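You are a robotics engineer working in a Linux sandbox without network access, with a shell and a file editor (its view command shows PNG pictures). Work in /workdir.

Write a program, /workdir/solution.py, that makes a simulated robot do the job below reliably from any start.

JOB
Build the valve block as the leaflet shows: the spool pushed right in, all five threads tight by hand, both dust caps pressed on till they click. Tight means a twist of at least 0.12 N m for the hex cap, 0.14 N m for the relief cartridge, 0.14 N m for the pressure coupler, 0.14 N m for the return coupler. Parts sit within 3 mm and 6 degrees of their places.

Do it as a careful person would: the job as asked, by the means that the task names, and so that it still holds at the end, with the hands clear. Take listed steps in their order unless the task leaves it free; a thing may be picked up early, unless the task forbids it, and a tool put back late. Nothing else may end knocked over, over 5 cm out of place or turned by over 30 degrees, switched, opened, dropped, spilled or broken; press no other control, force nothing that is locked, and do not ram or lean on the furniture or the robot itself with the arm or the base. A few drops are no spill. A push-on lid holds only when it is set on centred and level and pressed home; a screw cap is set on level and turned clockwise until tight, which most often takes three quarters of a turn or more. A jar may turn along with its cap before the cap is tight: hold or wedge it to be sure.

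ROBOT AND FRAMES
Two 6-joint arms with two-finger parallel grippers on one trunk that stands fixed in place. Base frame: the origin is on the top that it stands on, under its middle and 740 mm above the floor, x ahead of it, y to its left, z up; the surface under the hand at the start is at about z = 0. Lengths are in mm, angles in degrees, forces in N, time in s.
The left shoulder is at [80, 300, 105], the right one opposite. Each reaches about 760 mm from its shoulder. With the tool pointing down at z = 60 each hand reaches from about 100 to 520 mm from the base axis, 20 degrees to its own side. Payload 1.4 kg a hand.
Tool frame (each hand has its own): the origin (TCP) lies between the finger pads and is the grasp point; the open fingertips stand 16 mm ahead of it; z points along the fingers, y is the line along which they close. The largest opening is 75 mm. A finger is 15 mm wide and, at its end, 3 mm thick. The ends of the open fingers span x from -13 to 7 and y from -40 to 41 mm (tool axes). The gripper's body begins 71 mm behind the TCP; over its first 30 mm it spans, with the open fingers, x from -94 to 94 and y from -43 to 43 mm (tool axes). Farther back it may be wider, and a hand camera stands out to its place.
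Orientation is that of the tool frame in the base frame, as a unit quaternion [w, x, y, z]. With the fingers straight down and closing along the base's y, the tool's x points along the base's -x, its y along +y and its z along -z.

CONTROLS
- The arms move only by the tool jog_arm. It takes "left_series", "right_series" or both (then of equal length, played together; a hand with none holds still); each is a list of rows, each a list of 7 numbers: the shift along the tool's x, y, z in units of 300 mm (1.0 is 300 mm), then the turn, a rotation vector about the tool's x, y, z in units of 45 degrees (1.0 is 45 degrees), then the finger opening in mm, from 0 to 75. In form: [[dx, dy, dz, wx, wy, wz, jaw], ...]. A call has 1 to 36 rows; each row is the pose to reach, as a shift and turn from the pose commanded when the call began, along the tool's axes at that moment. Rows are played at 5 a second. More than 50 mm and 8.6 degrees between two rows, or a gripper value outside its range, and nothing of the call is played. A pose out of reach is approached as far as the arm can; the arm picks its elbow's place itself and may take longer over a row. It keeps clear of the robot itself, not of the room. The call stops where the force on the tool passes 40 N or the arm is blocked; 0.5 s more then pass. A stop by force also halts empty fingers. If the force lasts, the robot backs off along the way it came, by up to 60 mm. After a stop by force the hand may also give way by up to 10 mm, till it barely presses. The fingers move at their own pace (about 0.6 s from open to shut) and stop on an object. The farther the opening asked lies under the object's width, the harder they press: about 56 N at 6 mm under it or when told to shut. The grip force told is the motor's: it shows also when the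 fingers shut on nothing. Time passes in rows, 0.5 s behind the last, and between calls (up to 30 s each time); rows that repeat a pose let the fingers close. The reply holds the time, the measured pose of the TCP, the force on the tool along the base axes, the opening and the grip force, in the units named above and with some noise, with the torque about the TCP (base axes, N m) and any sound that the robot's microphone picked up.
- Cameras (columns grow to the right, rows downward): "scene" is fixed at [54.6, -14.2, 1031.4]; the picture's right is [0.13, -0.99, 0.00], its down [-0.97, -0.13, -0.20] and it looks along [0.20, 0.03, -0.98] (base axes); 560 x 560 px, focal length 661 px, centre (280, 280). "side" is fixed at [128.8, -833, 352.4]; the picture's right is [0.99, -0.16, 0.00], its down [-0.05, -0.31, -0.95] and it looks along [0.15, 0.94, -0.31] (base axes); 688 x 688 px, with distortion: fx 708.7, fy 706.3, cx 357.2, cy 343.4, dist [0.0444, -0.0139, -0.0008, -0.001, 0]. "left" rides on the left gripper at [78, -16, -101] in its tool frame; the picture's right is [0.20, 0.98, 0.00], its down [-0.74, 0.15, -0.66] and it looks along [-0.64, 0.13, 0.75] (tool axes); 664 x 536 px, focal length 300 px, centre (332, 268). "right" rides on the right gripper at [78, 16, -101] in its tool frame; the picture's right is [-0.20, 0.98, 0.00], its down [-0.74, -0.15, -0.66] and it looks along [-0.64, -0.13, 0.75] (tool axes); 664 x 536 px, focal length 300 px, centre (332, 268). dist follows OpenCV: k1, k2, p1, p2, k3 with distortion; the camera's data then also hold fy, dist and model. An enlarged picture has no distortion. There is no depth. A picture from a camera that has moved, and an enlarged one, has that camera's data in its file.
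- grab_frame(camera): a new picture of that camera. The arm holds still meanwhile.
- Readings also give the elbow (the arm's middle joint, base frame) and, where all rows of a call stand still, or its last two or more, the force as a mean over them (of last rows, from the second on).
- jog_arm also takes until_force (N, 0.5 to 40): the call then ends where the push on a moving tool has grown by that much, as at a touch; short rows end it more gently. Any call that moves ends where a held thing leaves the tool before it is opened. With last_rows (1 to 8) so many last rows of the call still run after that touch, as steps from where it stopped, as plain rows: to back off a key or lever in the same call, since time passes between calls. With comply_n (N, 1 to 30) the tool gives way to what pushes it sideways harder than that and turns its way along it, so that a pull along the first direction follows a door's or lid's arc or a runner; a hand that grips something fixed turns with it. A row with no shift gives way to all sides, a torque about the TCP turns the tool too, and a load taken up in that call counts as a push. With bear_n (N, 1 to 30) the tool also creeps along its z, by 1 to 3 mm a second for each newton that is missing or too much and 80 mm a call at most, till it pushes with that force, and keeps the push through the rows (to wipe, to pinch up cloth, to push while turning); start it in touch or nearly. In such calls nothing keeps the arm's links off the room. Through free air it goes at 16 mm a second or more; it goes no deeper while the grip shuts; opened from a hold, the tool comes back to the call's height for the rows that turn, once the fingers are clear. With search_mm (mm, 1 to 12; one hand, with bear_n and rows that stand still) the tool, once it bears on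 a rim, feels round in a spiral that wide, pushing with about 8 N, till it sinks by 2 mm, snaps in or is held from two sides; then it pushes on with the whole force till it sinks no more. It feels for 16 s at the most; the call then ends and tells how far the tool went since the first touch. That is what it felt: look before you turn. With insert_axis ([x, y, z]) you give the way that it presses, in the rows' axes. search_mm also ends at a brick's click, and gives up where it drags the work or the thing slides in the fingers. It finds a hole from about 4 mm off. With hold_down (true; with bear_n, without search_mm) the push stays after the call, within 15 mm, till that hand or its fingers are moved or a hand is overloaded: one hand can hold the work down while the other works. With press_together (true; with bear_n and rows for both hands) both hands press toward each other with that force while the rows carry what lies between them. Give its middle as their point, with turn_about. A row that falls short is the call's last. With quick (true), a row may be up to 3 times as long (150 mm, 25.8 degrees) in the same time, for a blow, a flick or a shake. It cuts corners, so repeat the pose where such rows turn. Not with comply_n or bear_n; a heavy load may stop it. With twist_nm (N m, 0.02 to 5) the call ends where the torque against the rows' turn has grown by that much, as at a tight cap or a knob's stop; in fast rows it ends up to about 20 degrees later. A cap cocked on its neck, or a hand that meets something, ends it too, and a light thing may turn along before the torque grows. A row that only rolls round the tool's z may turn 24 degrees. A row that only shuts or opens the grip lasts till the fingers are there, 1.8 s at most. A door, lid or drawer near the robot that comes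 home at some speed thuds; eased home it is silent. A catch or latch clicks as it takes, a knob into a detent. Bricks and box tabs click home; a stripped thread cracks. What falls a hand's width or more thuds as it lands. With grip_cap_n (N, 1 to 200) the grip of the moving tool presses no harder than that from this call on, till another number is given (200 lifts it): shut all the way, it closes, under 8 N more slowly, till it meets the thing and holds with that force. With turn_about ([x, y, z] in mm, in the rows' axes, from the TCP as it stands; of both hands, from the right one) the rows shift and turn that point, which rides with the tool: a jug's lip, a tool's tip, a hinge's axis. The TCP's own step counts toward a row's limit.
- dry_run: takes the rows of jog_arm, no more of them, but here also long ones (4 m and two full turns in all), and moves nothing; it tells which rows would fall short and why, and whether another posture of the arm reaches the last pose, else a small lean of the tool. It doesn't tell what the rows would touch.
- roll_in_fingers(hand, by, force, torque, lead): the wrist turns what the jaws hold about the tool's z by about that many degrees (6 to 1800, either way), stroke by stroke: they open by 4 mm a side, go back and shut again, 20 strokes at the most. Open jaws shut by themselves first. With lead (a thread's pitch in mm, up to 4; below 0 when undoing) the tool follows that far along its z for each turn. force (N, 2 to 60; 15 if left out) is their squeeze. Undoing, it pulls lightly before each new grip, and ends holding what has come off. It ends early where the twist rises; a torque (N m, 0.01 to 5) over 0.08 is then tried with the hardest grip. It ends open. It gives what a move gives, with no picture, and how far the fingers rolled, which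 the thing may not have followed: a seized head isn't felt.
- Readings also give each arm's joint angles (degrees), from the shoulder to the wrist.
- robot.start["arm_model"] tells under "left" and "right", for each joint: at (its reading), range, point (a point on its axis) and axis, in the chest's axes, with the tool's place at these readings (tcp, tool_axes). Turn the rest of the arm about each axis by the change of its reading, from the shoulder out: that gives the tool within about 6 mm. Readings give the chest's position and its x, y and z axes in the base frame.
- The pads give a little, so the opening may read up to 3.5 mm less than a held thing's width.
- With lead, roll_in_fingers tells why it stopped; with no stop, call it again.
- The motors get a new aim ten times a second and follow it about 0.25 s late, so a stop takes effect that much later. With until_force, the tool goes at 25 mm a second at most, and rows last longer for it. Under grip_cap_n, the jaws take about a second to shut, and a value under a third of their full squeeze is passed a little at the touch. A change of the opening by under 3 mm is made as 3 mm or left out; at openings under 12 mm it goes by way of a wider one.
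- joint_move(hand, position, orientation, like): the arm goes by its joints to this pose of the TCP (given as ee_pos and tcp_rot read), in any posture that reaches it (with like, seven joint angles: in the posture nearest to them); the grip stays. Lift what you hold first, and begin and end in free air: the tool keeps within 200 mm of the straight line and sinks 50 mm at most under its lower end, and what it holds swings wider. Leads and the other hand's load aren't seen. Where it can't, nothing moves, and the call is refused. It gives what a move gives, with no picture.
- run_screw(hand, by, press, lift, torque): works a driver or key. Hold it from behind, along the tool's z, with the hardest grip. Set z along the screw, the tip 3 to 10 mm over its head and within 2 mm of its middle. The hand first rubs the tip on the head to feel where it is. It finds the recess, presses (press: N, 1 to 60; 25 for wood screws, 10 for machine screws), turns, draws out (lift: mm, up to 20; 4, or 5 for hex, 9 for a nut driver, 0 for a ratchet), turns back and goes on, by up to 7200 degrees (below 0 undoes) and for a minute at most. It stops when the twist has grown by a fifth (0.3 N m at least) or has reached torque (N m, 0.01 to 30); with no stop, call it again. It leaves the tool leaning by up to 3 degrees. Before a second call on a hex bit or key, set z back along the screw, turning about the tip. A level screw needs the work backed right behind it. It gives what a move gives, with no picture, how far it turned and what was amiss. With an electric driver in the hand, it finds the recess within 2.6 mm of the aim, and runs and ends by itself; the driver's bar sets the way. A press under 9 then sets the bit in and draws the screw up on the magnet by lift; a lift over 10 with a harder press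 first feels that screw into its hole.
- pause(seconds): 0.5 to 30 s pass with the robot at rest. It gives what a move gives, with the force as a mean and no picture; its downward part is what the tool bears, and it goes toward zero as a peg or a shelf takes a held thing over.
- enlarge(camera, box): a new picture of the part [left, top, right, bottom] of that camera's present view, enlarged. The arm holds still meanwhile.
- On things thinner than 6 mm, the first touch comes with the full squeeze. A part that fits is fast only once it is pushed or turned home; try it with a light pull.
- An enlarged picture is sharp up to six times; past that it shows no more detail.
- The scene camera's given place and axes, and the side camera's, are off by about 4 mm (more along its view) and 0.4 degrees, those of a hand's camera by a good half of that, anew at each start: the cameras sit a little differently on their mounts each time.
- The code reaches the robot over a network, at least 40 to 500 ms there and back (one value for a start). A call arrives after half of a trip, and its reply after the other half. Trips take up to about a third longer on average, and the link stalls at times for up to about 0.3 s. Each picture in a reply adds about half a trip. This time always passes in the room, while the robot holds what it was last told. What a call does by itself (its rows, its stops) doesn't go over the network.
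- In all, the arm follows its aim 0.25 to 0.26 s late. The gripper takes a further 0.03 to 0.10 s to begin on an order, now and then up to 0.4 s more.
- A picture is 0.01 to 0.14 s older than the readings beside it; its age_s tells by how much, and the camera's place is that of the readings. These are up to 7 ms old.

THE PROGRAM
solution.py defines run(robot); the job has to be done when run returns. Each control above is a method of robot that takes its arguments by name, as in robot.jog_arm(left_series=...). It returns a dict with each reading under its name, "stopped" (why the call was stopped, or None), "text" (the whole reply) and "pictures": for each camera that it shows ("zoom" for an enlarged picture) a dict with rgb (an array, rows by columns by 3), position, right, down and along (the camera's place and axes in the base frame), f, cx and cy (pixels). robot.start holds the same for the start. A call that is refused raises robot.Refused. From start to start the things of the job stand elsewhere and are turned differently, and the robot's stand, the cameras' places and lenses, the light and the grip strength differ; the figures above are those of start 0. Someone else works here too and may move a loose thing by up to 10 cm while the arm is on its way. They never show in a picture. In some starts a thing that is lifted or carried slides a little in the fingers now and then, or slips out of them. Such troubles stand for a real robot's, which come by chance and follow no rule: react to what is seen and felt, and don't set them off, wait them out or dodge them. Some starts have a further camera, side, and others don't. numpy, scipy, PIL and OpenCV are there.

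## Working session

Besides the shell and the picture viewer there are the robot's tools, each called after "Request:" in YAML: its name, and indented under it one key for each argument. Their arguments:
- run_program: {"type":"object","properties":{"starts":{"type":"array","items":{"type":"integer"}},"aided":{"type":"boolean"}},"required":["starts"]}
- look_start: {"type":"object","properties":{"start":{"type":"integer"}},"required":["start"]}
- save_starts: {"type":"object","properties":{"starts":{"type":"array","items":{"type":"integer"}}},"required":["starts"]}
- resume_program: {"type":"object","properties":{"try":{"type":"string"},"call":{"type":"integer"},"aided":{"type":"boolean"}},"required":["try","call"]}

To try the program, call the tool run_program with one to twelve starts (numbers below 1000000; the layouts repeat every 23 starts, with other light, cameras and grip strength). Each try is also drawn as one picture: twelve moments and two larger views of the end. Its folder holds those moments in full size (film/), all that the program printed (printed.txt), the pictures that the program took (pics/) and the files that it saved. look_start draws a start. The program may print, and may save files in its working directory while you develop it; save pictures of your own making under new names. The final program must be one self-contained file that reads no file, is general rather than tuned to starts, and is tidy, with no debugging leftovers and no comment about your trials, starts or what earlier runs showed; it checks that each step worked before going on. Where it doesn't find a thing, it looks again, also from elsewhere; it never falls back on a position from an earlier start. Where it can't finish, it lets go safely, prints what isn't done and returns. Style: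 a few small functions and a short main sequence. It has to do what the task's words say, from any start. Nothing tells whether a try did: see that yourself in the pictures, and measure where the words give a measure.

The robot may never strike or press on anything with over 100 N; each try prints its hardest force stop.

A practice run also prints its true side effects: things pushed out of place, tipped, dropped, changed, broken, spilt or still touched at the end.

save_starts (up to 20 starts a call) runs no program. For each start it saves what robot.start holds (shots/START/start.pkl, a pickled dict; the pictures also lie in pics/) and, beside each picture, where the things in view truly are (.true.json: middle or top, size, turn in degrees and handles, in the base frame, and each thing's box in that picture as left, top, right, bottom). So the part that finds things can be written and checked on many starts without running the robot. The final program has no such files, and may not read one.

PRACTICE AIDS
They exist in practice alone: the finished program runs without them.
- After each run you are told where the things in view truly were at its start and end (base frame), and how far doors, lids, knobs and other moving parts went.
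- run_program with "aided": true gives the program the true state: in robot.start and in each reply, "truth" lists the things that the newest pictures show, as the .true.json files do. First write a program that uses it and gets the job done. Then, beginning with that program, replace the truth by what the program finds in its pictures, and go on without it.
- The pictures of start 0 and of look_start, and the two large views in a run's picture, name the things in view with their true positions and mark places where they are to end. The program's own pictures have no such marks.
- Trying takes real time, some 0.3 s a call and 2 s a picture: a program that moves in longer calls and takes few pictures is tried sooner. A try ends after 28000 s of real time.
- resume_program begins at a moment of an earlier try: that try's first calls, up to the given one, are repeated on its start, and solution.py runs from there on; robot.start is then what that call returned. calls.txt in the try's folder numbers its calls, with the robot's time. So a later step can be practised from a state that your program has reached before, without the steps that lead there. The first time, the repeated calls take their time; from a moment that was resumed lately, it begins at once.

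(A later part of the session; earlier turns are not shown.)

```bash
cd /workdir; cat src/a_geometry.py src/a_things.py src/b_picture.py; cat src/h_bench.py
```

```text
import collections
import contextlib
import functools
import itertools
import re

import cv2
import numpy as np
from scipy.optimize import least_squares
from scipy.spatial import ConvexHull
from scipy.spatial.transform import Rotation

X, Y, Z = np.eye(3)
RANDOM = np.random.default_rng(0)


class Setback(Exception):
    """A step did not work out and has to be looked at again."""


# ---------------------------------------------------------------- geometry (mm, degrees)

def pose(shift=(0, 0, 0), turn=(0, 0, 0)):
    """4x4 poses from shifts and rotation vectors; both may be stacks."""
    turn = np.radians(turn)
    angle = np.linalg.norm(turn, axis=-1)[..., None, None] / np.pi
    skew = np.cross(np.eye(3), turn[..., None, :])
    out = np.zeros(np.broadcast_shapes(np.shape(shift), turn.shape)[:-1] + (4, 4))
    out[..., :3, :3] = np.eye(3) + np.sinc(angle) * skew + np.sinc(angle / 2) ** 2 / 2 * skew @ skew
    out[..., :3, 3] = shift
    out[..., 3, 3] = 1
    return out


def spin(axis, angles):
    return pose(turn=np.multiply.outer(angles, axis))


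def inv(a):
    return np.linalg.inv(a)


def twist(a):
    """Shift and rotation vector of a pose, or of each in a list."""
    return np.concatenate([a[..., :3, 3], Rotation.from_matrix(a[..., :3, :3]).as_rotvec(degrees=True)], -1)


def carry(a, points):
    """Points (n, 3) given in the frames a, in the frame that a is given in."""
    return points @ np.swapaxes(a[..., :3, :3], -1, -2) + a[..., None, :3, 3]


def norm(v):
    return np.linalg.norm(v, axis=-1)


def unit(v):
    return v / (norm(v)[..., None] + 1e-9)


def between(a, b, n):
    """n poses on the straight way from a (left out) to b."""
    share = np.arange(1, n + 1)[:, None] / n
    out = pose(turn=share * twist(b @ inv(a))[3:]) @ a
    out[:, :3, 3] = a[:3, 3] + share * (b[:3, 3] - a[:3, 3])
    return out


def align(a, b):
    """The pose a, moved onto b's origin and swung the shortest way onto its z axis."""
    cross = np.cross(a[:3, 2], b[:3, 2])
    swing = unit(cross) * np.degrees(np.arctan2(norm(cross), a[:3, 2] @ b[:3, 2]))
    return pose(b[:3, 3], swing) @ pose(-a[:3, 3]) @ a


def solid(place, size, rounding=0.0):
    """A box about the frame's origin, with its upright edges rounded."""
    return inv(place), np.array(size) / 2, rounding


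def cage(low, high):
    """Points along the edges of a box."""
    grid = np.array(list(itertools.product(*(np.linspace(a, b, (b - a) // 22 + 2) for a, b in zip(low, high)))))
    return grid[((grid == low) | (grid == high)).sum(1) > 1]


def distance(points, solids):
    """Signed distance from points (..., 3) to the nearest of the solids."""
    nearest = np.full(points.shape[:-1], 1e3)
    for to_local, half, rounding in solids:
        p = np.abs(points @ to_local[:3, :3].T + to_local[:3, 3]) - half
        x, y, z = p[..., 0] + rounding, p[..., 1] + rounding, p[..., 2]
        side = np.hypot(np.maximum(x, 0), np.maximum(y, 0)) + np.minimum(np.maximum(x, y), 0) - rounding
        gap = np.hypot(np.maximum(side, 0), np.maximum(z, 0)) + np.minimum(np.maximum(side, z), 0)
        nearest = np.minimum(nearest, gap)
    return nearest


# ---------------------------------------------------------------- the block and its station

# The block's frame: on the bench under its middle, x toward the spool's bore, y toward the ports P and T.
BLOCK = np.array([150.0, 96.0, 60.0])
PORTS = {"CV1": (-52, -28, 8.8), "CV2": (-2, -28, 8.8), "RV": (50, -28, 10.8), "P": (-30, 29, 7.8), "T": (30, 29, 9.8)}
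BORE = pose((75, 0, 38), Y * 90)  # the mouth of the spool's bore, z outward
RINGS = {"P": 15.75, "T": 17.75}  # radius of the red and of the blue ring
# The block, its nest, the racks and the spool's cradle: middle, size, and the level at which a part rests there.
FIXTURES = [((0, 0), BLOCK, 60), ((0, 0), (184, 130, 8), 8), ((0, 0), (166, 112, 19), 8), ((-195, 0), (106, 150, 18), 9),
            ((-305, 25), (48, 48, 16), 16), ((247, 50), (176, 56, 18), 18), ((234, -50), (83, 36, 22), 11)]
STORES = [((0, 450), (1400, 220, 115), 0), ((-900, 100), (340, 900, 115), 0), ((900, 100), (340, 900, 115), 0)]  # cartons
LEAFLET, LEAN = np.array([420, 0, 292]), spin(X, -25)


# ---------------------------------------------------------------- pictures

class Picture:
    """An image and the camera that took it."""

    def __init__(self, data, camera=None, screens=()):
        self.rgb, self.screens = data["rgb"].astype(np.float32), screens
        self.size = np.array(self.rgb.shape[1::-1])
        self.focal = np.array([data["f"], data.get("fy", data["f"])])
        self.centre = np.array([data["cx"], data["cy"]]) - 0.5
        self.camera = pose(data["position"]) if camera is None else camera
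        if camera is None:
            self.camera[:3, :3] = Rotation.from_matrix(np.c_[data["right"], data["down"], data["along"]]).as_matrix()

    def project(self, points):
        local = (points - self.camera[:3, 3]) @ self.camera[:3, :3]
        return local[..., :2] / np.maximum(local[..., 2:], 1e-3) * self.focal + self.centre

    def shows(self, pixels, border=2):
        return ((pixels > border) & (pixels < self.size - 1 - border)).all(-1)

    def hides(self, points):
        """Which points lie behind one of the screens: convex bodies, given by their planes."""
        eye, hidden = self.camera[:3, 3], np.zeros(len(points), bool)
        for planes in self.screens:
            start, rate = planes[:, :3] @ eye + planes[:, 3] - 0.7, (points - eye) @ planes[:, :3].T
            cross = -start / np.where(rate == 0, 1e-9, rate)
            hidden |= np.where(rate < 0, cross, 0).max(1) < np.where(rate >= 0, cross, 1).min(1)
        return hidden

    def box(self, point, width):
        """The part of this view that holds so many mm about a point."""
        depth = (point - self.camera[:3, 3]) @ self.camera[:3, 2]
        half = self.size / 2 * np.clip(width * self.focal[1] / max(depth, 1) / self.size[1], 1 / 6, 1)
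        middle = np.clip(self.project(point), half, self.size - half)
        return np.clip(np.r_[middle - half, middle + half].round(), 0, np.tile(self.size, 2)).astype(int).tolist()


def sample(image, pixels):
    """Interpolates an image at pixels (..., 2)."""
    flat = np.clip(pixels, -1, 5000).reshape(-1, 2).astype(np.float32)
    rows = np.resize(flat, (len(flat) // 1024 + 1, 1024, 2))
    values = cv2.remap(image, rows, None, cv2.INTER_LINEAR, borderMode=cv2.BORDER_REPLICATE)
    return values.reshape(-1, *image.shape[2:])[:len(flat)].reshape(pixels.shape[:-1] + image.shape[2:])


def blur(image, sigma):
    return cv2.GaussianBlur(image, (0, 0), sigma)


def peak(profiles):
    """Place (between samples) and height of the highest point in each row; height 0 at the row's ends."""
    best = profiles[:, 1:-1].argmax(1) + 1
    before, top, after = (profiles[np.arange(len(best)), best + k] for k in (-1, 0, 1))
    place = best + np.clip((before - after) / (before - 2 * top + after - 1e-6) / 2, -0.5, 0.5)
    return place, top * (top >= np.maximum(before, after))


def crosswise(picture, points, tangents):
    """Pixels of points on curves, and the unit normals of these curves in the picture."""
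    pixels = picture.project(points)
    return pixels, unit(picture.project(points + 0.05 * tangents) - pixels)[..., ::-1] * [-1, 1]


def pull(picture, place, points, normals):
    """How many pixels points of a thing move along their normals for each twist of its frame."""
    moved = picture.project(carry(place @ pose(np.eye(6)[:, :3] * 0.01, np.eye(6)[:, 3:] * 0.01), points))
    return ((moved - picture.project(carry(place, points))) * normals).sum(-1).T / 0.01


# ---------------------------------------------------------------- the bench: what is where, and ways round it

DOWN = spin(Y, 180)
MAST = [solid(np.eye(4), (90, 90, 140), 45), solid(pose((0, 0, 60), Y * -18) @ pose(Z * 250), (60, 60, 500), 30)]
FOOT = [(72, 200, 16), (72, 72, 140)]  # an arm's plate and its base


class Bench:
    """What is known of the bench, and the arms' ways over it. One arm is out at a time."""

    def __init__(self, robot):
        self.robot = robot
        self.arms = [Arm(robot, "left"), Arm(robot, "right")]
        self.stand = MAST + [solid(arm.foot, size) for arm in self.arms for size in FOOT]
        self.guarded = [MAST[1], solid(np.eye(4), (82, 78, 126))] + [solid(arm.foot, (64, 216, 118)) for arm in self.arms]
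        self.block, self.station, self.parts = None, self.stand, []

    def furnish(self, leaflet, width):
        """Notes what stands about the block."""
        self.station = self.stand + [solid(self.block @ pose((*middle, size[2] / 2)), size) for middle, size, _ in FIXTURES + STORES]
        self.station.append(solid(leaflet @ LEAN @ pose((0, 50, 150)), (width, 130, 340)))

    def level(self, point):
        """The height at which a part rests there."""
        local = np.abs(carry(inv(self.block), point[None])[0, :2] - [middle for middle, _, _ in FIXTURES])
        return max([0] + [level for off, (_, size, level) in zip(local, FIXTURES) if (2 * off < size[:2]).all()])

    def loose(self):
        """The shapes of which a part is still to be fitted."""
        return list(collections.Counter(KIT) - collections.Counter(part.shape for part in self.parts if part.fitted))

    def obstacles(self, without=()):
        without = [*without, *(arm.part for arm in self.arms)]
        return self.station + [part.solid() for part in self.parts if part not in without]

    def other(self, arm):
        return self.arms[arm is self.arms[0]]

    def clearance(self, arm, q, opening, solids, load=np.zeros((0, 3))):
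        """Least gap of the fingers (and their load), and of the rest of the arm, in each of the postures (n, 6).

        The robot also holds a hand off its own body, by boxes and by its bare readings."""
        other, frames, radii = self.other(arm), arm.frames(q), arm.balls[2]
        parked, balls = other.frames(other.parked), arm.ball_middles(frames)
        fingers = np.concatenate([carry(frames[:, 6], points) for points in (finger_outline(opening), load)], 1)
        solids = solids + trunk_solids(parked)
        body = [(np.minimum(distance(balls, solids), balls[..., 2]) - radii).min(1),
                (norm(balls[:, :, None] - other.ball_middles(parked)) - radii[:, None] - radii).min((1, 2)) - 25,
                arm.hand_gap(frames, opening) + 4,
                arm.hand_gap(arm.foot @ chain(q), opening, self.guarded + trunk_solids(other.foot @ chain(other.parked))) + 10]
        return np.minimum(distance(fingers, solids), fingers[..., 2]).min(1), np.min(body, 0)

    def gaps(self, arm, q):
        """How far the arm keeps from everything in the postures (..., 6); negative where it can't take them."""
        gaps, able = np.full(q.shape[:-1], -99.0), arm.leeway(q) > 0
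        if able.any():
            gaps[able] = np.min(self.clearance(arm, q[able], arm.width, self.obstacles(), arm.load()), 0)
        return gaps

    def routes(self, arm, goal):
        """Corners of ways through free air to a posture: the direct one, then detours."""
        ends, share = np.array([np.clip(arm.joints, *(arm.limits + [[0.1], [-0.1]])), goal]), np.linspace(0, 1, 31)[1:-1, None]
        margins = np.minimum(self.gaps(arm, ends) - 1 + 60 * share, 18).T
        if (self.gaps(arm, ends[0] + share * (goal - ends[0])) > np.minimum(margins[0], margins[1, ::-1])).all():
            yield ends
        for spread in (12, 25, 50, 50):
            vias = ends[0] + RANDOM.uniform(0, 1, (400, 1)) * (goal - ends[0]) + RANDOM.normal(0, spread, (400, 6))
            vias = vias[self.gaps(arm, vias) > 25]
            lengths = norm((vias[:, None] - ends) * [3, 3, 3, 1.5, 1.5, 1]).sum(1)
            for via in vias[np.argsort(lengths)[:80]]:
                if (self.gaps(arm, ends[:, None] + share * (via - ends[:, None])) > margins).all():
                    yield np.array([ends[0], via, goal])
                    break

    def travel(self, arm, goal, onward=()):
        """Takes the arm through free air to a posture, if the robot would let it go on to further ones from there."""
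        if goal is not arm.parked:
            self.park(self.other(arm))
        if arm.leeway(goal) < 0:
            raise Setback(f"the {arm.name} arm doesn't reach there")
        for corners in self.routes(arm, goal):
            path, arm.fix = [], np.eye(4)
            for a, b in itertools.pairwise(corners):
                tools = arm.read_pose(np.linspace(a, b, 21))
                steps = twist(inv(tools[:-1]) @ tools[1:])
                rows = int(20 * max(norm(steps[:, :3]).max() / 36, norm(steps[:, 3:]).max() / 7)) + 1
                path += list(np.linspace(a, b, rows + 1)[1:])
            if arm.may_follow([*path, *onward]):
                arm.follow(path)
                return arm.resync()
        raise Setback(f"the {arm.name} arm finds no free way")

    def park(self, arm):
        """Folds an arm up out of the other's way; failing that, from higher up."""
        if arm.is_out():
            try:
                self.travel(arm, arm.parked)
            except Setback:
                arm.rise()
                self.travel(arm, arm.parked)

    def in_sight(self, eyes, points):
        """Which lines of sight pass the station and the arms' feet."""
        rays = points[..., None, :] + np.geomspace(12, 300, 16)[:, None] * unit(eyes - points)[..., None, :]
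        return distance(rays, self.station + [solid(arm.foot, (100, 100, 320), 50) for arm in self.arms]).min(-1) > 2

    def viewpoints(self, arm, point, near, far, count=2000):
        """Free postures whose camera sees a point from that far, past the fingers; and the camera's places."""
        azimuth, tilt, roll = RANDOM.uniform((0, 0, 0), (360, 60, 360), (count, 3)).T
        tools = spin(Z, azimuth) @ spin(Y, tilt) @ spin(Z, roll) @ DOWN
        sights = (tools @ arm.seat())[:, :3, :3] @ unit(np.array([0, -0.42, 1]))
        eyes = point - sights * RANDOM.uniform(near, far, (count, 1))
        tools[:, :3, 3] = eyes - tools[:, :3, :3] @ arm.seat()[:3, 3]
        q = arm.solve(tools)
        keep = (arm.leeway(q) > 4) & (sights[:, 2] < -0.45)
        keep[keep] = self.gaps(arm, q[keep]) > (20 if arm.sightings else 45)
        return q[keep], eyes[keep]

    def view(self, point, near, far, way=-Z):
        """Takes a hand to where it sees a point, as nearly along a way as it can. Returns its arm."""
        options = []
        for arm in self.arms:
            q, eyes = self.viewpoints(arm, point, near, far)
            cost = 0.3 * np.abs(q - arm.q).max(1) + 0.1 * norm(point - arm.foot[:3, 3]) - 0.15 * norm(point - eyes)
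            cost -= 300 * (unit(point - eyes) @ way + self.in_sight(eyes, point))
            options += zip(cost, itertools.repeat(arm), q)
        for _, arm, q in sorted(options, key=lambda option: option[0])[:4]:
            with contextlib.suppress(Setback):
                self.travel(arm, q)
                return arm
            log("!! view failed", arm.name, q) #dbg
        raise Setback("no hand can look there")

    def calibrate(self, arm, views=8):
        """Improves the arm's model by looking at the block from postures that differ as much as they can."""
        tried, top = [arm.q], self.block[:3, 3] + BLOCK * Z
        for _ in range(views + 5):
            q, _ = self.viewpoints(arm, top, 170, 330)
            if len(arm.sightings) >= views or not len(q):
                break
            novelty = norm((q[:, None] - np.array(tried)) * [1.5, 1.5, 1.5, 1.3, 1.3, 0.7]).min(1)
            tried.append(q[np.argmax(np.minimum(novelty, 90) - 0.3 * np.abs(q - arm.q).max(1))])
            with contextlib.suppress(Setback):
                self.travel(arm, tried[-1])
                picture, seen = arm.look(top, 190), self.block
                if len(arm.sightings) < 4:
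                    seen = fit_block(picture, spot_block(picture, seen, 140, range(-8, 9, 4))[1], (8, 4))[0]
                seen, info, met = fit_block(picture, seen, (2, 2))
                log("  calibrate", arm.name, round(met, 2), twist(inv(self.block @ pose(BLOCK * Z)) @ seen @ pose(BLOCK * Z))) #dbg
                if met > 0.6:
                    arm.learn(self.block, seen, info)

    def register(self, arm, point):
        """Corrects what is left of the arm's error near a point on the block, as it stands now."""
        picture = arm.look(point, 170)
        if arm.part:
            arm.part.place = arm.tool() @ arm.hold
        picture.screens += [part.screen() for part in self.parts if norm(part.middle() - point) < 120]
        seen, _, met = fit_block(picture, self.block, (2, 0.7))
        if met > 0.3:
            arm.fix = pose(point - carry(seen @ inv(self.block), point[None])[0]) @ arm.fix
        snap_block(picture, seen, met); log("  register", round(met, 2), point - carry(seen @ inv(self.block), point[None])[0]) #dbg


# ---------------------------------------------------------------- finding things

LIKELY, SURE = 0.45, 0.68  # trust in a recognised part
NEAR, FAR = 520, 1200  # how far a search goes


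def find_block(bench):
    """Looks for the block with the fixed cameras, then with the hands."""
    fixed = [(name, None) for name in ("scene", "side") if name in bench.robot.start["pictures"]]
    hands = [(arm.name, np.array([arm.side * yaw, -5, 85, 85, 0, 0])) for yaw in (45, 10, 70) for arm in bench.arms]
    for name, posture in fixed + hands:
        if posture is not None:
            bench.travel(bench.arms[name == "right"], posture)
        picture = Picture(bench.robot.grab_frame(camera=name)["pictures"][name])
        score, block = spot_block(picture, pose(300 * X), 500, range(0, 360, 6))
        if score > 0.35:
            picture = Picture(bench.robot.enlarge(camera=name, box=picture.box(block[:3, 3] + BLOCK * Z, 220))["pictures"]["zoom"])
            block = fit_block(picture, spot_block(picture, block, 120, range(-6, 7, 2))[1], (10, 3))[0]
            block, _, met = fit_block(picture, block, (5, 2))
            snap_block(picture, block, met); log("block", name, round(score, 2), round(met, 2), twist(block)) #dbg
            if met > 0.6:
                return align(block, pose(carry(block, BLOCK * Z[None])[0] * (X + Y)))
    raise Setback("the valve block is nowhere to be seen")


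def find_station(bench):
    """Finds the block, calibrates the arms on it, and finds the leaflet, which gets a wide berth till then."""
    for arm in bench.arms:
        bench.park(arm)
    bench.block = find_block(bench)
    bench.furnish(bench.block @ pose(140 * Y), 720)
    for arm in bench.arms:
        bench.calibrate(arm)
    pictures = []
    for x in (-1, 1):
        point, way = carry(bench.block, np.array([[60 * x, 110, 70], [x, 3, -2.5]]))
        pictures.append(bench.view(point, 200, 420, unit(way - bench.block[:3, 3])).look())
    leaflet, drift = spot_leaflet(pictures, bench.block), np.mean([arm.drift() for arm in bench.arms], 0)
    bench.furnish(leaflet, 460); snap_leaflet(pictures, bench); log("drift", drift, [arm.errors for arm in bench.arms]) #dbg
    for arm in bench.arms:
        arm.errors[12:15] -= drift
    bench.block = pose(-drift) @ bench.block
    bench.furnish(pose(-drift) @ leaflet, 460)


def inspect(bench, arm, middle, width):
    """Takes a close picture of a point, and notes the part there unless a better known one takes up that room."""
    picture = arm.look(middle, width)
    eye = picture.camera[:3, 3]
    for _ in range(2):
        middle = eye + (middle - eye) * (bench.level(middle) + 10 - eye[2]) / (middle - eye)[2]
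    part = recognise(picture, middle - 10 * Z, bench.loose())
    snap(picture, part.shape, part.place, "%s %.2f" % (part.shape.name, part.trust())) #dbg
    rivals = [other for other in bench.parts if other.overlaps(part)]
    port = min(norm(carry(inv(bench.block), part.middle()[None])[0, :2] - (x, y)) for x, y, _ in PORTS.values()) < 9
    if part.trust() > LIKELY and bench.in_sight(eye, part.middle()) and not (port or any(other.score > part.score for other in rivals)):
        part.tries = max([other.tries for other in rivals if other.shape is part.shape], default=0)
        bench.parts = [other for other in bench.parts if other not in rivals] + [part]
        return part


def survey(bench, wanted, around, reach):
    """Searches the bench outward from a point, till loose parts of the wanted shapes are known."""
    spots = np.array(list(itertools.product(np.arange(-660, 620, 45), np.arange(-420, 300, 45), [0]))) + RANDOM.uniform(0, 45) * (X + Y)
    spots = carry(bench.block, spots[norm((spots - carry(inv(bench.block), around[None])) * (1, 1.6, 0)) < reach])
    spots = np.array([spot + bench.level(spot) * Z for spot in spots if min(norm(spot - arm.foot[:3, 3]) for arm in bench.arms) < 780])
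    spots = spots[bench.in_sight(spots + 100 * Z, spots + 10 * Z)]
    while len(spots):
        far = norm((spots - around) @ bench.block[:3, :3] * (1, 1.6, 0))
        known = [part.shape for part in bench.parts if not part.fitted and part.trust() > SURE]
        if not collections.Counter(wanted) - collections.Counter(known):
            return
        first, done = spots[far.argmin()], far == far.min()
        for point in spots[norm(spots - first) < 130].mean(0), first:
            with contextlib.suppress(Setback):
                done |= scan(bench, point + 10 * Z, spots)
                break
        log("survey", first, done.sum(), len(spots), len(known)) #dbg
        spots = spots[~done]


def scan(bench, point, spots):
    """Looks for parts about a point. Tells which of the spots it has seen."""
    arm = bench.view(point, 150, 380)
    picture = arm.look(point, 320)
    snap(picture, None, None, "tile") #dbg
    eye, middles = picture.camera[:3, 3], spots + 10 * Z
    seen = bench.in_sight(eye, middles) & (unit(eye - middles)[:, 2] > 0.55)
    for near in middles + 32 * spin(Z, np.arange(0, 360, 45))[:, None, :3, 0]:
        seen &= picture.shows(picture.project(near)) & ~picture.hides(near)
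        near = 0.7 * near + 0.3 * middles
        seen &= bench.in_sight(eye, near) | (distance(near, bench.station) < 3)
    guesses = [guess for spot in spots[seen] for guess in guess_parts(picture, spot, bench.loose(), 26, 1.5)[:1]]
    tried = []
    for guess in sorted(guesses, key=lambda part: -part.score):
        settled = tried + [part for part in bench.parts if part.trust() > SURE and part.score > guess.score - 0.1]
        if guess.score > 0.12 + 0.0015 * guess.shape.length and not any(other.covers(guess) for other in settled):
            log("   guess", guess.shape.name, round(guess.score, 2), guess.middle()) #dbg
            tried.append(inspect(bench, arm, guess.middle(), max(90, guess.shape.length + 25)) or guess)
    return seen
```

```bash
cd /workdir; cat src/i_plan.py; sed -n 1,150p src/j_job.py
```

```text
# ---------------------------------------------------------------- choosing grasps

PITCHES = np.array([0, *(side * p for p in (15, 30, 40, 45, 50, 55, 60, 70, 80, 90, 120, 135) for side in (1, -1))])
LIFT = pose(35 * Z)
PLAYS = np.array([12, 10, 8.5, 7])  # the fingers come at a part so much wider than it is, as there is room
HANDY = 0, 61, 64, 90  # tilts at which a part is laid down by choice
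BARRED = 1000  # a cost from which on a move can't be made


@functools.cache
def grasps(shape):
    """The tool's pose on a part for each pitch: 0 is along its axis; above 0 the camera is toward its top."""
    turned = spin(Y, PITCHES) @ DOWN
    corners = carry(turned, np.array([[6.5, 0, TIP], [-6, 0, TIP]]))
    reach = np.where(np.abs(PITCHES) < 20, 6.2, min(shape.widest - 2.5, 7))
    beyond = np.where(PITCHES < 0, corners[..., 0].max(1) - reach, corners[..., 0].min(1) + reach)
    height = np.where(np.abs(PITCHES) > 90, shape.length - 3 - corners[..., 2].max(1), shape.waist - corners[..., 2].min(1))
    return pose(np.c_[-beyond, 0 * beyond, height]) @ turned


@functools.cache
def girths(shape):
    """How wide a part is between the fingers at each pitch."""
    return shape.span(grasps(shape))[:, None]


def strain(bench, arm, tools, opening, without, away=LIFT):
    """How awkward these poses of the tool, and the way out of them, are."""
    flat, opening = tools.reshape(-1, 4, 4), np.broadcast_to(opening, tools.shape[:-2]).ravel()
    q = arm.solve(np.array([flat, away @ flat]))
    leeway = arm.leeway(q).min(0)
    cost, able = np.full(len(flat), np.inf), (leeway > 3) & (flat[:, 2, 2] < 0.1) & (np.abs(flat[:, 2, 1]) < 0.7) & (opening < 70)
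    if able.any():
        gaps = bench.clearance(arm, q[:, able].reshape(-1, 6), np.tile(opening[able], 2), bench.obstacles(without))
        fingers, body = np.reshape(gaps, (2, 2, -1)).min(1)
        tight = 6 * np.maximum(5 - fingers, 0) + np.interp(body, (5, 12, 20), (60, 12, 0)) + np.maximum(15 - leeway[able], 0)
        refused = np.abs(q[:, able, None] - np.array(arm.refused)).max(-1).min((0, 2)) < 6
        barred = (fingers < 1) | (body < 5) | refused
        cost[able] = tight + 60 * np.abs(flat[able, 2, 1]) + 0.03 * np.abs(q[0, able, 5]) + 3 * BARRED * barred
    return cost.reshape(tools.shape[:-2])


def cheapest(tools, costs):
    return tools[np.arange(len(tools)), costs.argmin(1)], costs.min(1)


def blind(bench, arm, tools, point):
    """Whether the hand's camera misses a point on the way down to these poses."""
    return ~bench.in_sight((LIFT @ tools @ arm.seat())[..., :3, 3], point)


def pick_costs(bench, arm, part, place):
    """For each pitch, the best tool pose to take a part at that place, and its cost."""
    level = np.degrees(np.arctan2(place[2, 1], place[2, 0]))
    rolls = np.arange(0, 360, 60) if part.shape.flats and abs(place[2, 2]) > 0.9 else level + np.arange(0, 360, 15)
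    tools = place @ spin(Z, rolls) @ grasps(part.shape)[:, None]
    costs = strain(bench, arm, tools, girths(part.shape) + PLAYS[-2], [part]) + 25 * blind(bench, arm, tools, part.shape.middle(place))
    return cheapest(tools, costs + RANDOM.uniform(0, 30 * max(part.tries - 1, 0), len(PITCHES))[:, None])


def any_grasp(bench, arm, part):
    """The best of all grasps across a part or end to end, and its cost: one to get it out of a tight spot with."""
    shape = part.shape
    low, high = np.array([(0, -150, 4, -3, TIP - 7, 0), (360, 150, shape.length - 4, 3, TIP - 3.5, 1.2)])
    tries = RANDOM.uniform(low, high, (4000, 6))
    for spread in (0.05, 0.04, 0.02, 0.01, 0):
        roll, pitch, station, x, z, kind = tries.T
        station, turn = np.where(kind > 1, shape.length / 2, station), np.where(kind > 1, np.outer(X, 90 * np.sign(pitch)), np.outer(Y, pitch))
        holds = spin(Z, roll) @ pose(np.outer(station, Z), turn.T) @ DOWN @ pose(-np.c_[x, 0 * x, z])
        tools, spans = part.place @ holds, shape.span(holds, 2)
        costs = strain(bench, arm, tools, spans + PLAYS[-1], [part]) + 25 * blind(bench, arm, tools, part.middle())
        costs += 8 * (spans - shape.span(holds, -2.5)) + 4 * (z - low[4]) + 0.3 * shape.weight * np.abs(station - shape.length / 2) + 15 * (kind > 1)
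        tries = np.clip(RANDOM.normal(tries[np.argsort(costs)[:50]].repeat(20, 0), spread * (high - low) * (1, 1, 3, 4, 4, 0)), low - (360, 0, 0, 0, 0, 0), high)
    return tools[costs.argmin()], costs.min()


def put_costs(bench, arm, part, goal, away):
    """For each pitch, the best tool pose to set a part at a goal, turned as it may be, and its cost."""
    tools = goal @ spin(Z, np.arange(0, 360, 10)) @ grasps(part.shape)[:, None]
    host = [other for other in bench.parts if other.fitted and other.overlaps(Part(part.shape, goal))]
    tools, costs = cheapest(tools, strain(bench, arm, tools, girths(part.shape) + 8, [part, *host], away))
    return tools, np.where(np.abs(PITCHES) > 90, np.inf, costs + 0.4 * np.abs(PITCHES) + 15 * (PITCHES < -20))


Move = collections.namedtuple("Move", "cost arm take put")


def best_move(bench, takes, puts):
    """Of the picks and the puts of both arms, the pair with the same pitch that costs least."""
    moves = [Move(a + b, arm, take, put) for arm, picks, sets in zip(bench.arms, takes, puts) for take, a, put, b in zip(*picks, *sets)]
    return min(moves, key=lambda move: move.cost)


def free_places(bench, part, tilts, count):
    """Poses in which a part could be laid down on the bare bench, out of the spool's way."""
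    spots = carry(bench.block, RANDOM.uniform((-400, -260, 0), (400, 200, 0), (30 * count, 3)))
    solids = bench.obstacles([part]) + [solid(bench.block @ BORE, (60, 60, 260))] + [solid(arm.foot, (130, 240, 100)) for arm in bench.arms]
    spots = spots[(distance(spots + 5 * Z, solids) > part.shape.length / 2 + 25) & (spots[:, 0] > 80)]
    return [pose(spot + 0.5 * Z) @ part.shape.resting(RANDOM.choice(tilts), RANDOM.uniform(0, 360)) for spot in spots[:count]]


def open_place(bench, arm, part, hold):
    """A pose of the tool to lay a part down in the open, however it is held."""
    places = np.array(free_places(bench, part, part.shape.rests, 300))
    tools = places @ spin(Z, np.arange(0, 360, 30))[:, None] @ inv(hold)
    room = distance(places[:, :3, 3], bench.obstacles([part])) - 0.2 * np.abs(norm(places[:, :3, 3] - arm.foot[:3, 3]) - 320)
    odd = ~np.isin(np.degrees(np.arccos(places[:, 2, 2])).round(), HANDY)
    costs = strain(bench, arm, tools, part.shape.span(inv(hold)) + 8, [part]) - 0.3 * np.minimum(room, 80) + 60 * odd
    return tools.reshape(-1, 4, 4)[costs.argmin()]


def plan_move(bench, part, goal, away):
    """How to take a part to a goal, or else to a place from which that goes better. Tells which of the two it is."""
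    takes = [pick_costs(bench, arm, part, part.place) for arm in bench.arms]
    puts = [put_costs(bench, arm, part, goal, away) for arm in bench.arms]
    best, direct = best_move(bench, takes, puts), True
    log("  direct", best.arm.name, best.cost) #dbg
    for count in (60, 150):
        if best.cost > (65 if direct else 500):
            for place in free_places(bench, part, [tilt for tilt in part.shape.rests if tilt in HANDY], count):
                stops = [pick_costs(bench, arm, part, place) for arm in bench.arms]
                move = best_move(bench, takes, stops)
                move = move._replace(cost=0.5 * move.cost + min(best_move(bench, stops, puts).cost, 500) + 20)
                if move.cost < best.cost:
                    best, direct = move, False
    rest = min(costs.min() for _, costs in puts) + max(115 - 25 * part.tries, 40)
    for arm in bench.arms:
        if rest < best.cost:
            tool, cost = any_grasp(bench, arm, part)
            log("  any grasp", arm.name, best.cost, rest, cost) #dbg
            if rest + 0.5 * cost < best.cost:
                best, direct = Move(rest + 0.5 * cost, arm, tool, open_place(bench, arm, part, inv(tool) @ part.place)), False
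    if best.cost > BARRED:
        raise Setback(f"neither hand can take the {part.shape.name} to its place")
    return best, direct


def plan_strokes(bench, part, seat):
    """The arm, its grasp on a part that is to be screwed down to a seat, and how far it can turn it in a stroke."""
    options = []
    for arm in bench.arms:
        for pitch, grasp in zip(PITCHES[:7], grasps(part.shape)):
            tools = spin(Z, -10.0 * np.arange(54)) @ grasp
            costs = strain(bench, arm, seat @ tools, 2 * part.shape.widest + 8, [part], pose(18 * Z))
            costs[1:][np.abs(np.diff(arm.solve(seat @ tools), axis=0)).max(1) > 25] = np.inf
            pace = 6 if part.shape.flats else 2
            for first, n in itertools.product(range(0, 36, pace), range(pace, 19, pace)):
                cost = costs[first:first + n + 1].max() + 2 * abs(pitch) + 500 / n
                options.append((cost, arm, tools[first], 10 * n))
    cost, arm, grasp, span = min(options, key=lambda option: option[0])
    if cost > BARRED:
        raise Setback(f"neither hand can turn the {part.shape.name}")
    log("  strokes", arm.name, round(cost), np.degrees(np.arccos(-grasp[2, 2])).round(), span) #dbg
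    return arm, grasp, span


# ---------------------------------------------------------------- the job

DROP, SCREW, PUSH, CLICK = range(4)
PITCH = 1.5  # of the threads
TWIST = 0.25  # N m: well over what any of the threads needs


class Step:
    """A part goes into a mouth (z outward): by entry while it is held, and by seat in the end."""

    def __init__(self, shape, port, kind, entry, seat, height=0):
        self.shape, self.kind, self.entry, self.seat = shape, kind, entry, seat
        self.name = f"{shape.name} at {port}"
        self.local = pose((*PORTS[port][:2], BLOCK[2] + height)) if port in PORTS else BORE
        self.force = {DROP: 5, SCREW: 4, PUSH: 12, CLICK: 28}[kind]


STEPS = [Step(POPPET, "CV1", DROP, 5, 42), Step(POPPET, "CV2", DROP, 5, 42),
         Step(SPRING, "CV1", DROP, 4, 23.5), Step(SPRING, "CV2", DROP, 4, 23.5),
         Step(HEX_CAP, "CV1", SCREW, 1.5, 7.5), Step(HEX_CAP, "CV2", SCREW, 1.5, 7.5),
         Step(CARTRIDGE, "RV", SCREW, 14, 20), Step(SPOOL, "the side bore", PUSH, 70, 70),
         Step(PRESSURE, "P", SCREW, 3.3, 9.5), Step(RETURN, "T", SCREW, 3.3, 9.5),
         Step(RED_CAP, "P", CLICK, 15, 15, 34), Step(BLUE_CAP, "T", CLICK, 10, 10, 44)]


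def offset(mouth, place):
    """How deep a part is in a mouth, how far off its axis, and by how many degrees it is askew."""
    local = inv(mouth) @ place
    return -local[2, 3], norm(local[:2, 3]), np.degrees(np.arccos(min(local[2, 2], 1)))


def look_at(bench, arm, shape, place):
    """A close picture of a part, of which the block may hide some."""
    picture = arm.look(shape.middle(place), 1.2 * shape.length + 25)
    corners = np.array(list(itertools.product((-0.5, 0.5), (-0.5, 0.5), (0, 0.98)))) * BLOCK
    picture.screens.append(ConvexHull(carry(bench.block, corners)).equations)
    return picture


def choose(bench, shape):
    """A loose part of this shape, looked at afresh; it is searched for where it is gone."""
    around, searches = bench.block[:3, 3], [FAR, NEAR, NEAR]
    for _ in range(9):
        known = max((part for part in bench.parts if part.shape is shape and not part.fitted), key=Part.trust, default=None)
        if searches and (known is None or known.trust() < LIKELY and len(searches) == 3 and known.tries % 4 == 0):
            survey(bench, [shape], around, searches.pop())
            around = bench.block[:3, 3]
        elif known:
            around = known.middle() if known.trust() > SURE else around
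            known.score = 0
            with contextlib.suppress(Setback):
                part = inspect(bench, bench.view(known.middle(), 150, 220), known.middle(), max(75, shape.length + 25))
                if part and part.shape is shape:
                    part.tries += 1
                    return part
            bench.parts = [part for part in bench.parts if part is not known]
    raise Setback(f"no {shape.name} is to be found")


def check_hold(bench, arm):
    """Looks how the held part sits in the fingers."""
    shape, guess = arm.part.shape, arm.tool() @ arm.hold
    picture = look_at(bench, arm, shape, guess)
    place, met = fit_part(picture, shape, guess, (2.5, 1, 2.5, 1.5, 5, 1.5), arm.tool(), wide=True)
    if met < 0.55:
        slid = fit_part(picture, shape, guess, (5, 1, 5, 2, 14, 2), arm.tool(), wide=True)
        log("  slid?", round(met, 2), round(slid[1], 2)) #dbg
        place, met = slid if slid[1] > met + 0.05 else (place, met)
    snap(picture, shape, place, "hand %.2f" % met); log("  in hand", round(met, 2), (shape.middle(place) - shape.middle(guess)) @ arm.tool()[:3, :3], round(offset(guess, place)[2], 1), arm.width) #dbg
    if met < 0.25 or not arm.holds():
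        raise Setback(f"the {shape.name} isn't in the fingers as it should be")
    arm.hold = inv(arm.tool()) @ align(guess, place)


def approach(bench, arm, part, tool):
    """Takes the open fingers to above a grasp, unless there is no way there and down. Tells whether they went."""
    arm.girth = part.shape.span(inv(part.place) @ tool)
    gaps = bench.clearance(arm, arm.solve(np.array([tool] * len(PLAYS))), arm.girth + PLAYS, bench.obstacles([part]))[0]
    log("  play", arm.girth, part.shape.girth, gaps) #dbg
    arm.grip(arm.girth + PLAYS[np.argmax(gaps > min(gaps[-1] - 0.3, 3))])
    with contextlib.suppress(Setback):
        down = arm.solve(between(LIFT @ tool, pose(-5 * Z) @ tool, 4))
        bench.travel(arm, arm.solve(LIFT @ tool), down[arm.leeway(down) > 0])
        return True
    log("!! no approach", arm.name, arm.solve(tool)) #dbg
    arm.refused.append(arm.solve(tool))
    return False


def take(bench, arm, part, tool):
    """Looks at a part once more from just above, comes down and grips it; lower after each vain try."""
    shape = part.shape
    picture = look_at(bench, arm, shape, part.place)
    place, met = fit_part(picture, shape, part.place, (2.5, 2.5, 2.2, 1.5, 1.5, 3), wide=True)
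    snap(picture, shape, place, "pre %.2f" % met); log("  pre", round(met, 2), shape.middle(place) - part.middle()) #dbg
    if met > 0.3:
        tool, part.place = align(part.place, place) @ inv(part.place) @ tool, align(part.place, place)
    elif bench.in_sight(picture.camera[:3, 3], part.middle()):
        raise Setback(f"the {shape.name} isn't where it was")
    tool = pose(-np.clip(1.5 * (part.tries - 1), 0, 4) * Z) @ tool
    arm.glide(tool, 8)
    arm.settle(tool, 1, weights=(1, 1, 0.7))
    arm.hold = inv(arm.tool()) @ part.place
    arm.grip(0, 30)
    arm.part = part
    log("  grip", arm.width, arm.girth) #dbg
    if not arm.holds():
        raise Setback(f"the fingers missed the {shape.name}")
    part.tries = 0


def release(arm):
    """Lets go of a part where it is and lifts the hand off it."""
    part = arm.part
    part.place = arm.tool() @ arm.hold
    arm.let_go(arm.girth + 8)
    arm.rise()


def lay_down(bench, arm, tool):
    """Sets the held part on the bench, with the tool about in that pose."""
    bench.travel(arm, arm.solve(LIFT @ tool))
    with contextlib.suppress(Setback):
        check_hold(bench, arm)
    tool = pose((0.3 - carry(tool @ arm.hold, arm.part.shape.hull)[:, 2].min()) * Z) @ tool
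    arm.glide(pose(4 * Z) @ tool, 8)
    arm.glide(tool, 1.5)
    release(arm)


def lower(arm, mouth, deepest):
    """Takes the held part to just above a mouth, and creeps down the axis till it touches or is that deep."""
    out, depth = mouth[:3, 2], offset(mouth, arm.tool() @ arm.hold)[0]
    if depth > -4:
        arm.glide(pose((depth + 5) * out) @ arm.tool(), 4)
    level = align(arm.tool() @ arm.hold, mouth) @ inv(arm.hold)
    arm.glide(pose(4.5 * out) @ level, 4)
    for depth in np.arange(-4, deepest + 1.5, 3):
        arm.settle(pose(-depth * out) @ level, 0.7, arm.hold[:3, 3], 1 - 0.6 * np.abs(out))
        log("   lower", depth, twist(inv(mouth) @ align(mouth, arm.tool() @ arm.hold))[:5]) #dbg
        if offset(mouth, arm.tool() @ arm.hold)[0] < depth - 2:
            break


def gauge(arm, mouth):
    """Where a mouth seems to be to the held part, from a touch on its rim: the camera tells ranges less well than directions."""
    sight = unit((inv(mouth) @ arm.tool() @ arm.hold - inv(mouth) @ arm.tool() @ arm.seat())[:3, 3])
    lower(arm, mouth @ pose(RANDOM.choice((-6.5, 6.5)) * unit(np.cross(Z, sight))), 8)
    arm.follow([arm.joints])
    depth = np.clip(offset(mouth, arm.tool() @ arm.hold)[0], -5, 5)
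```

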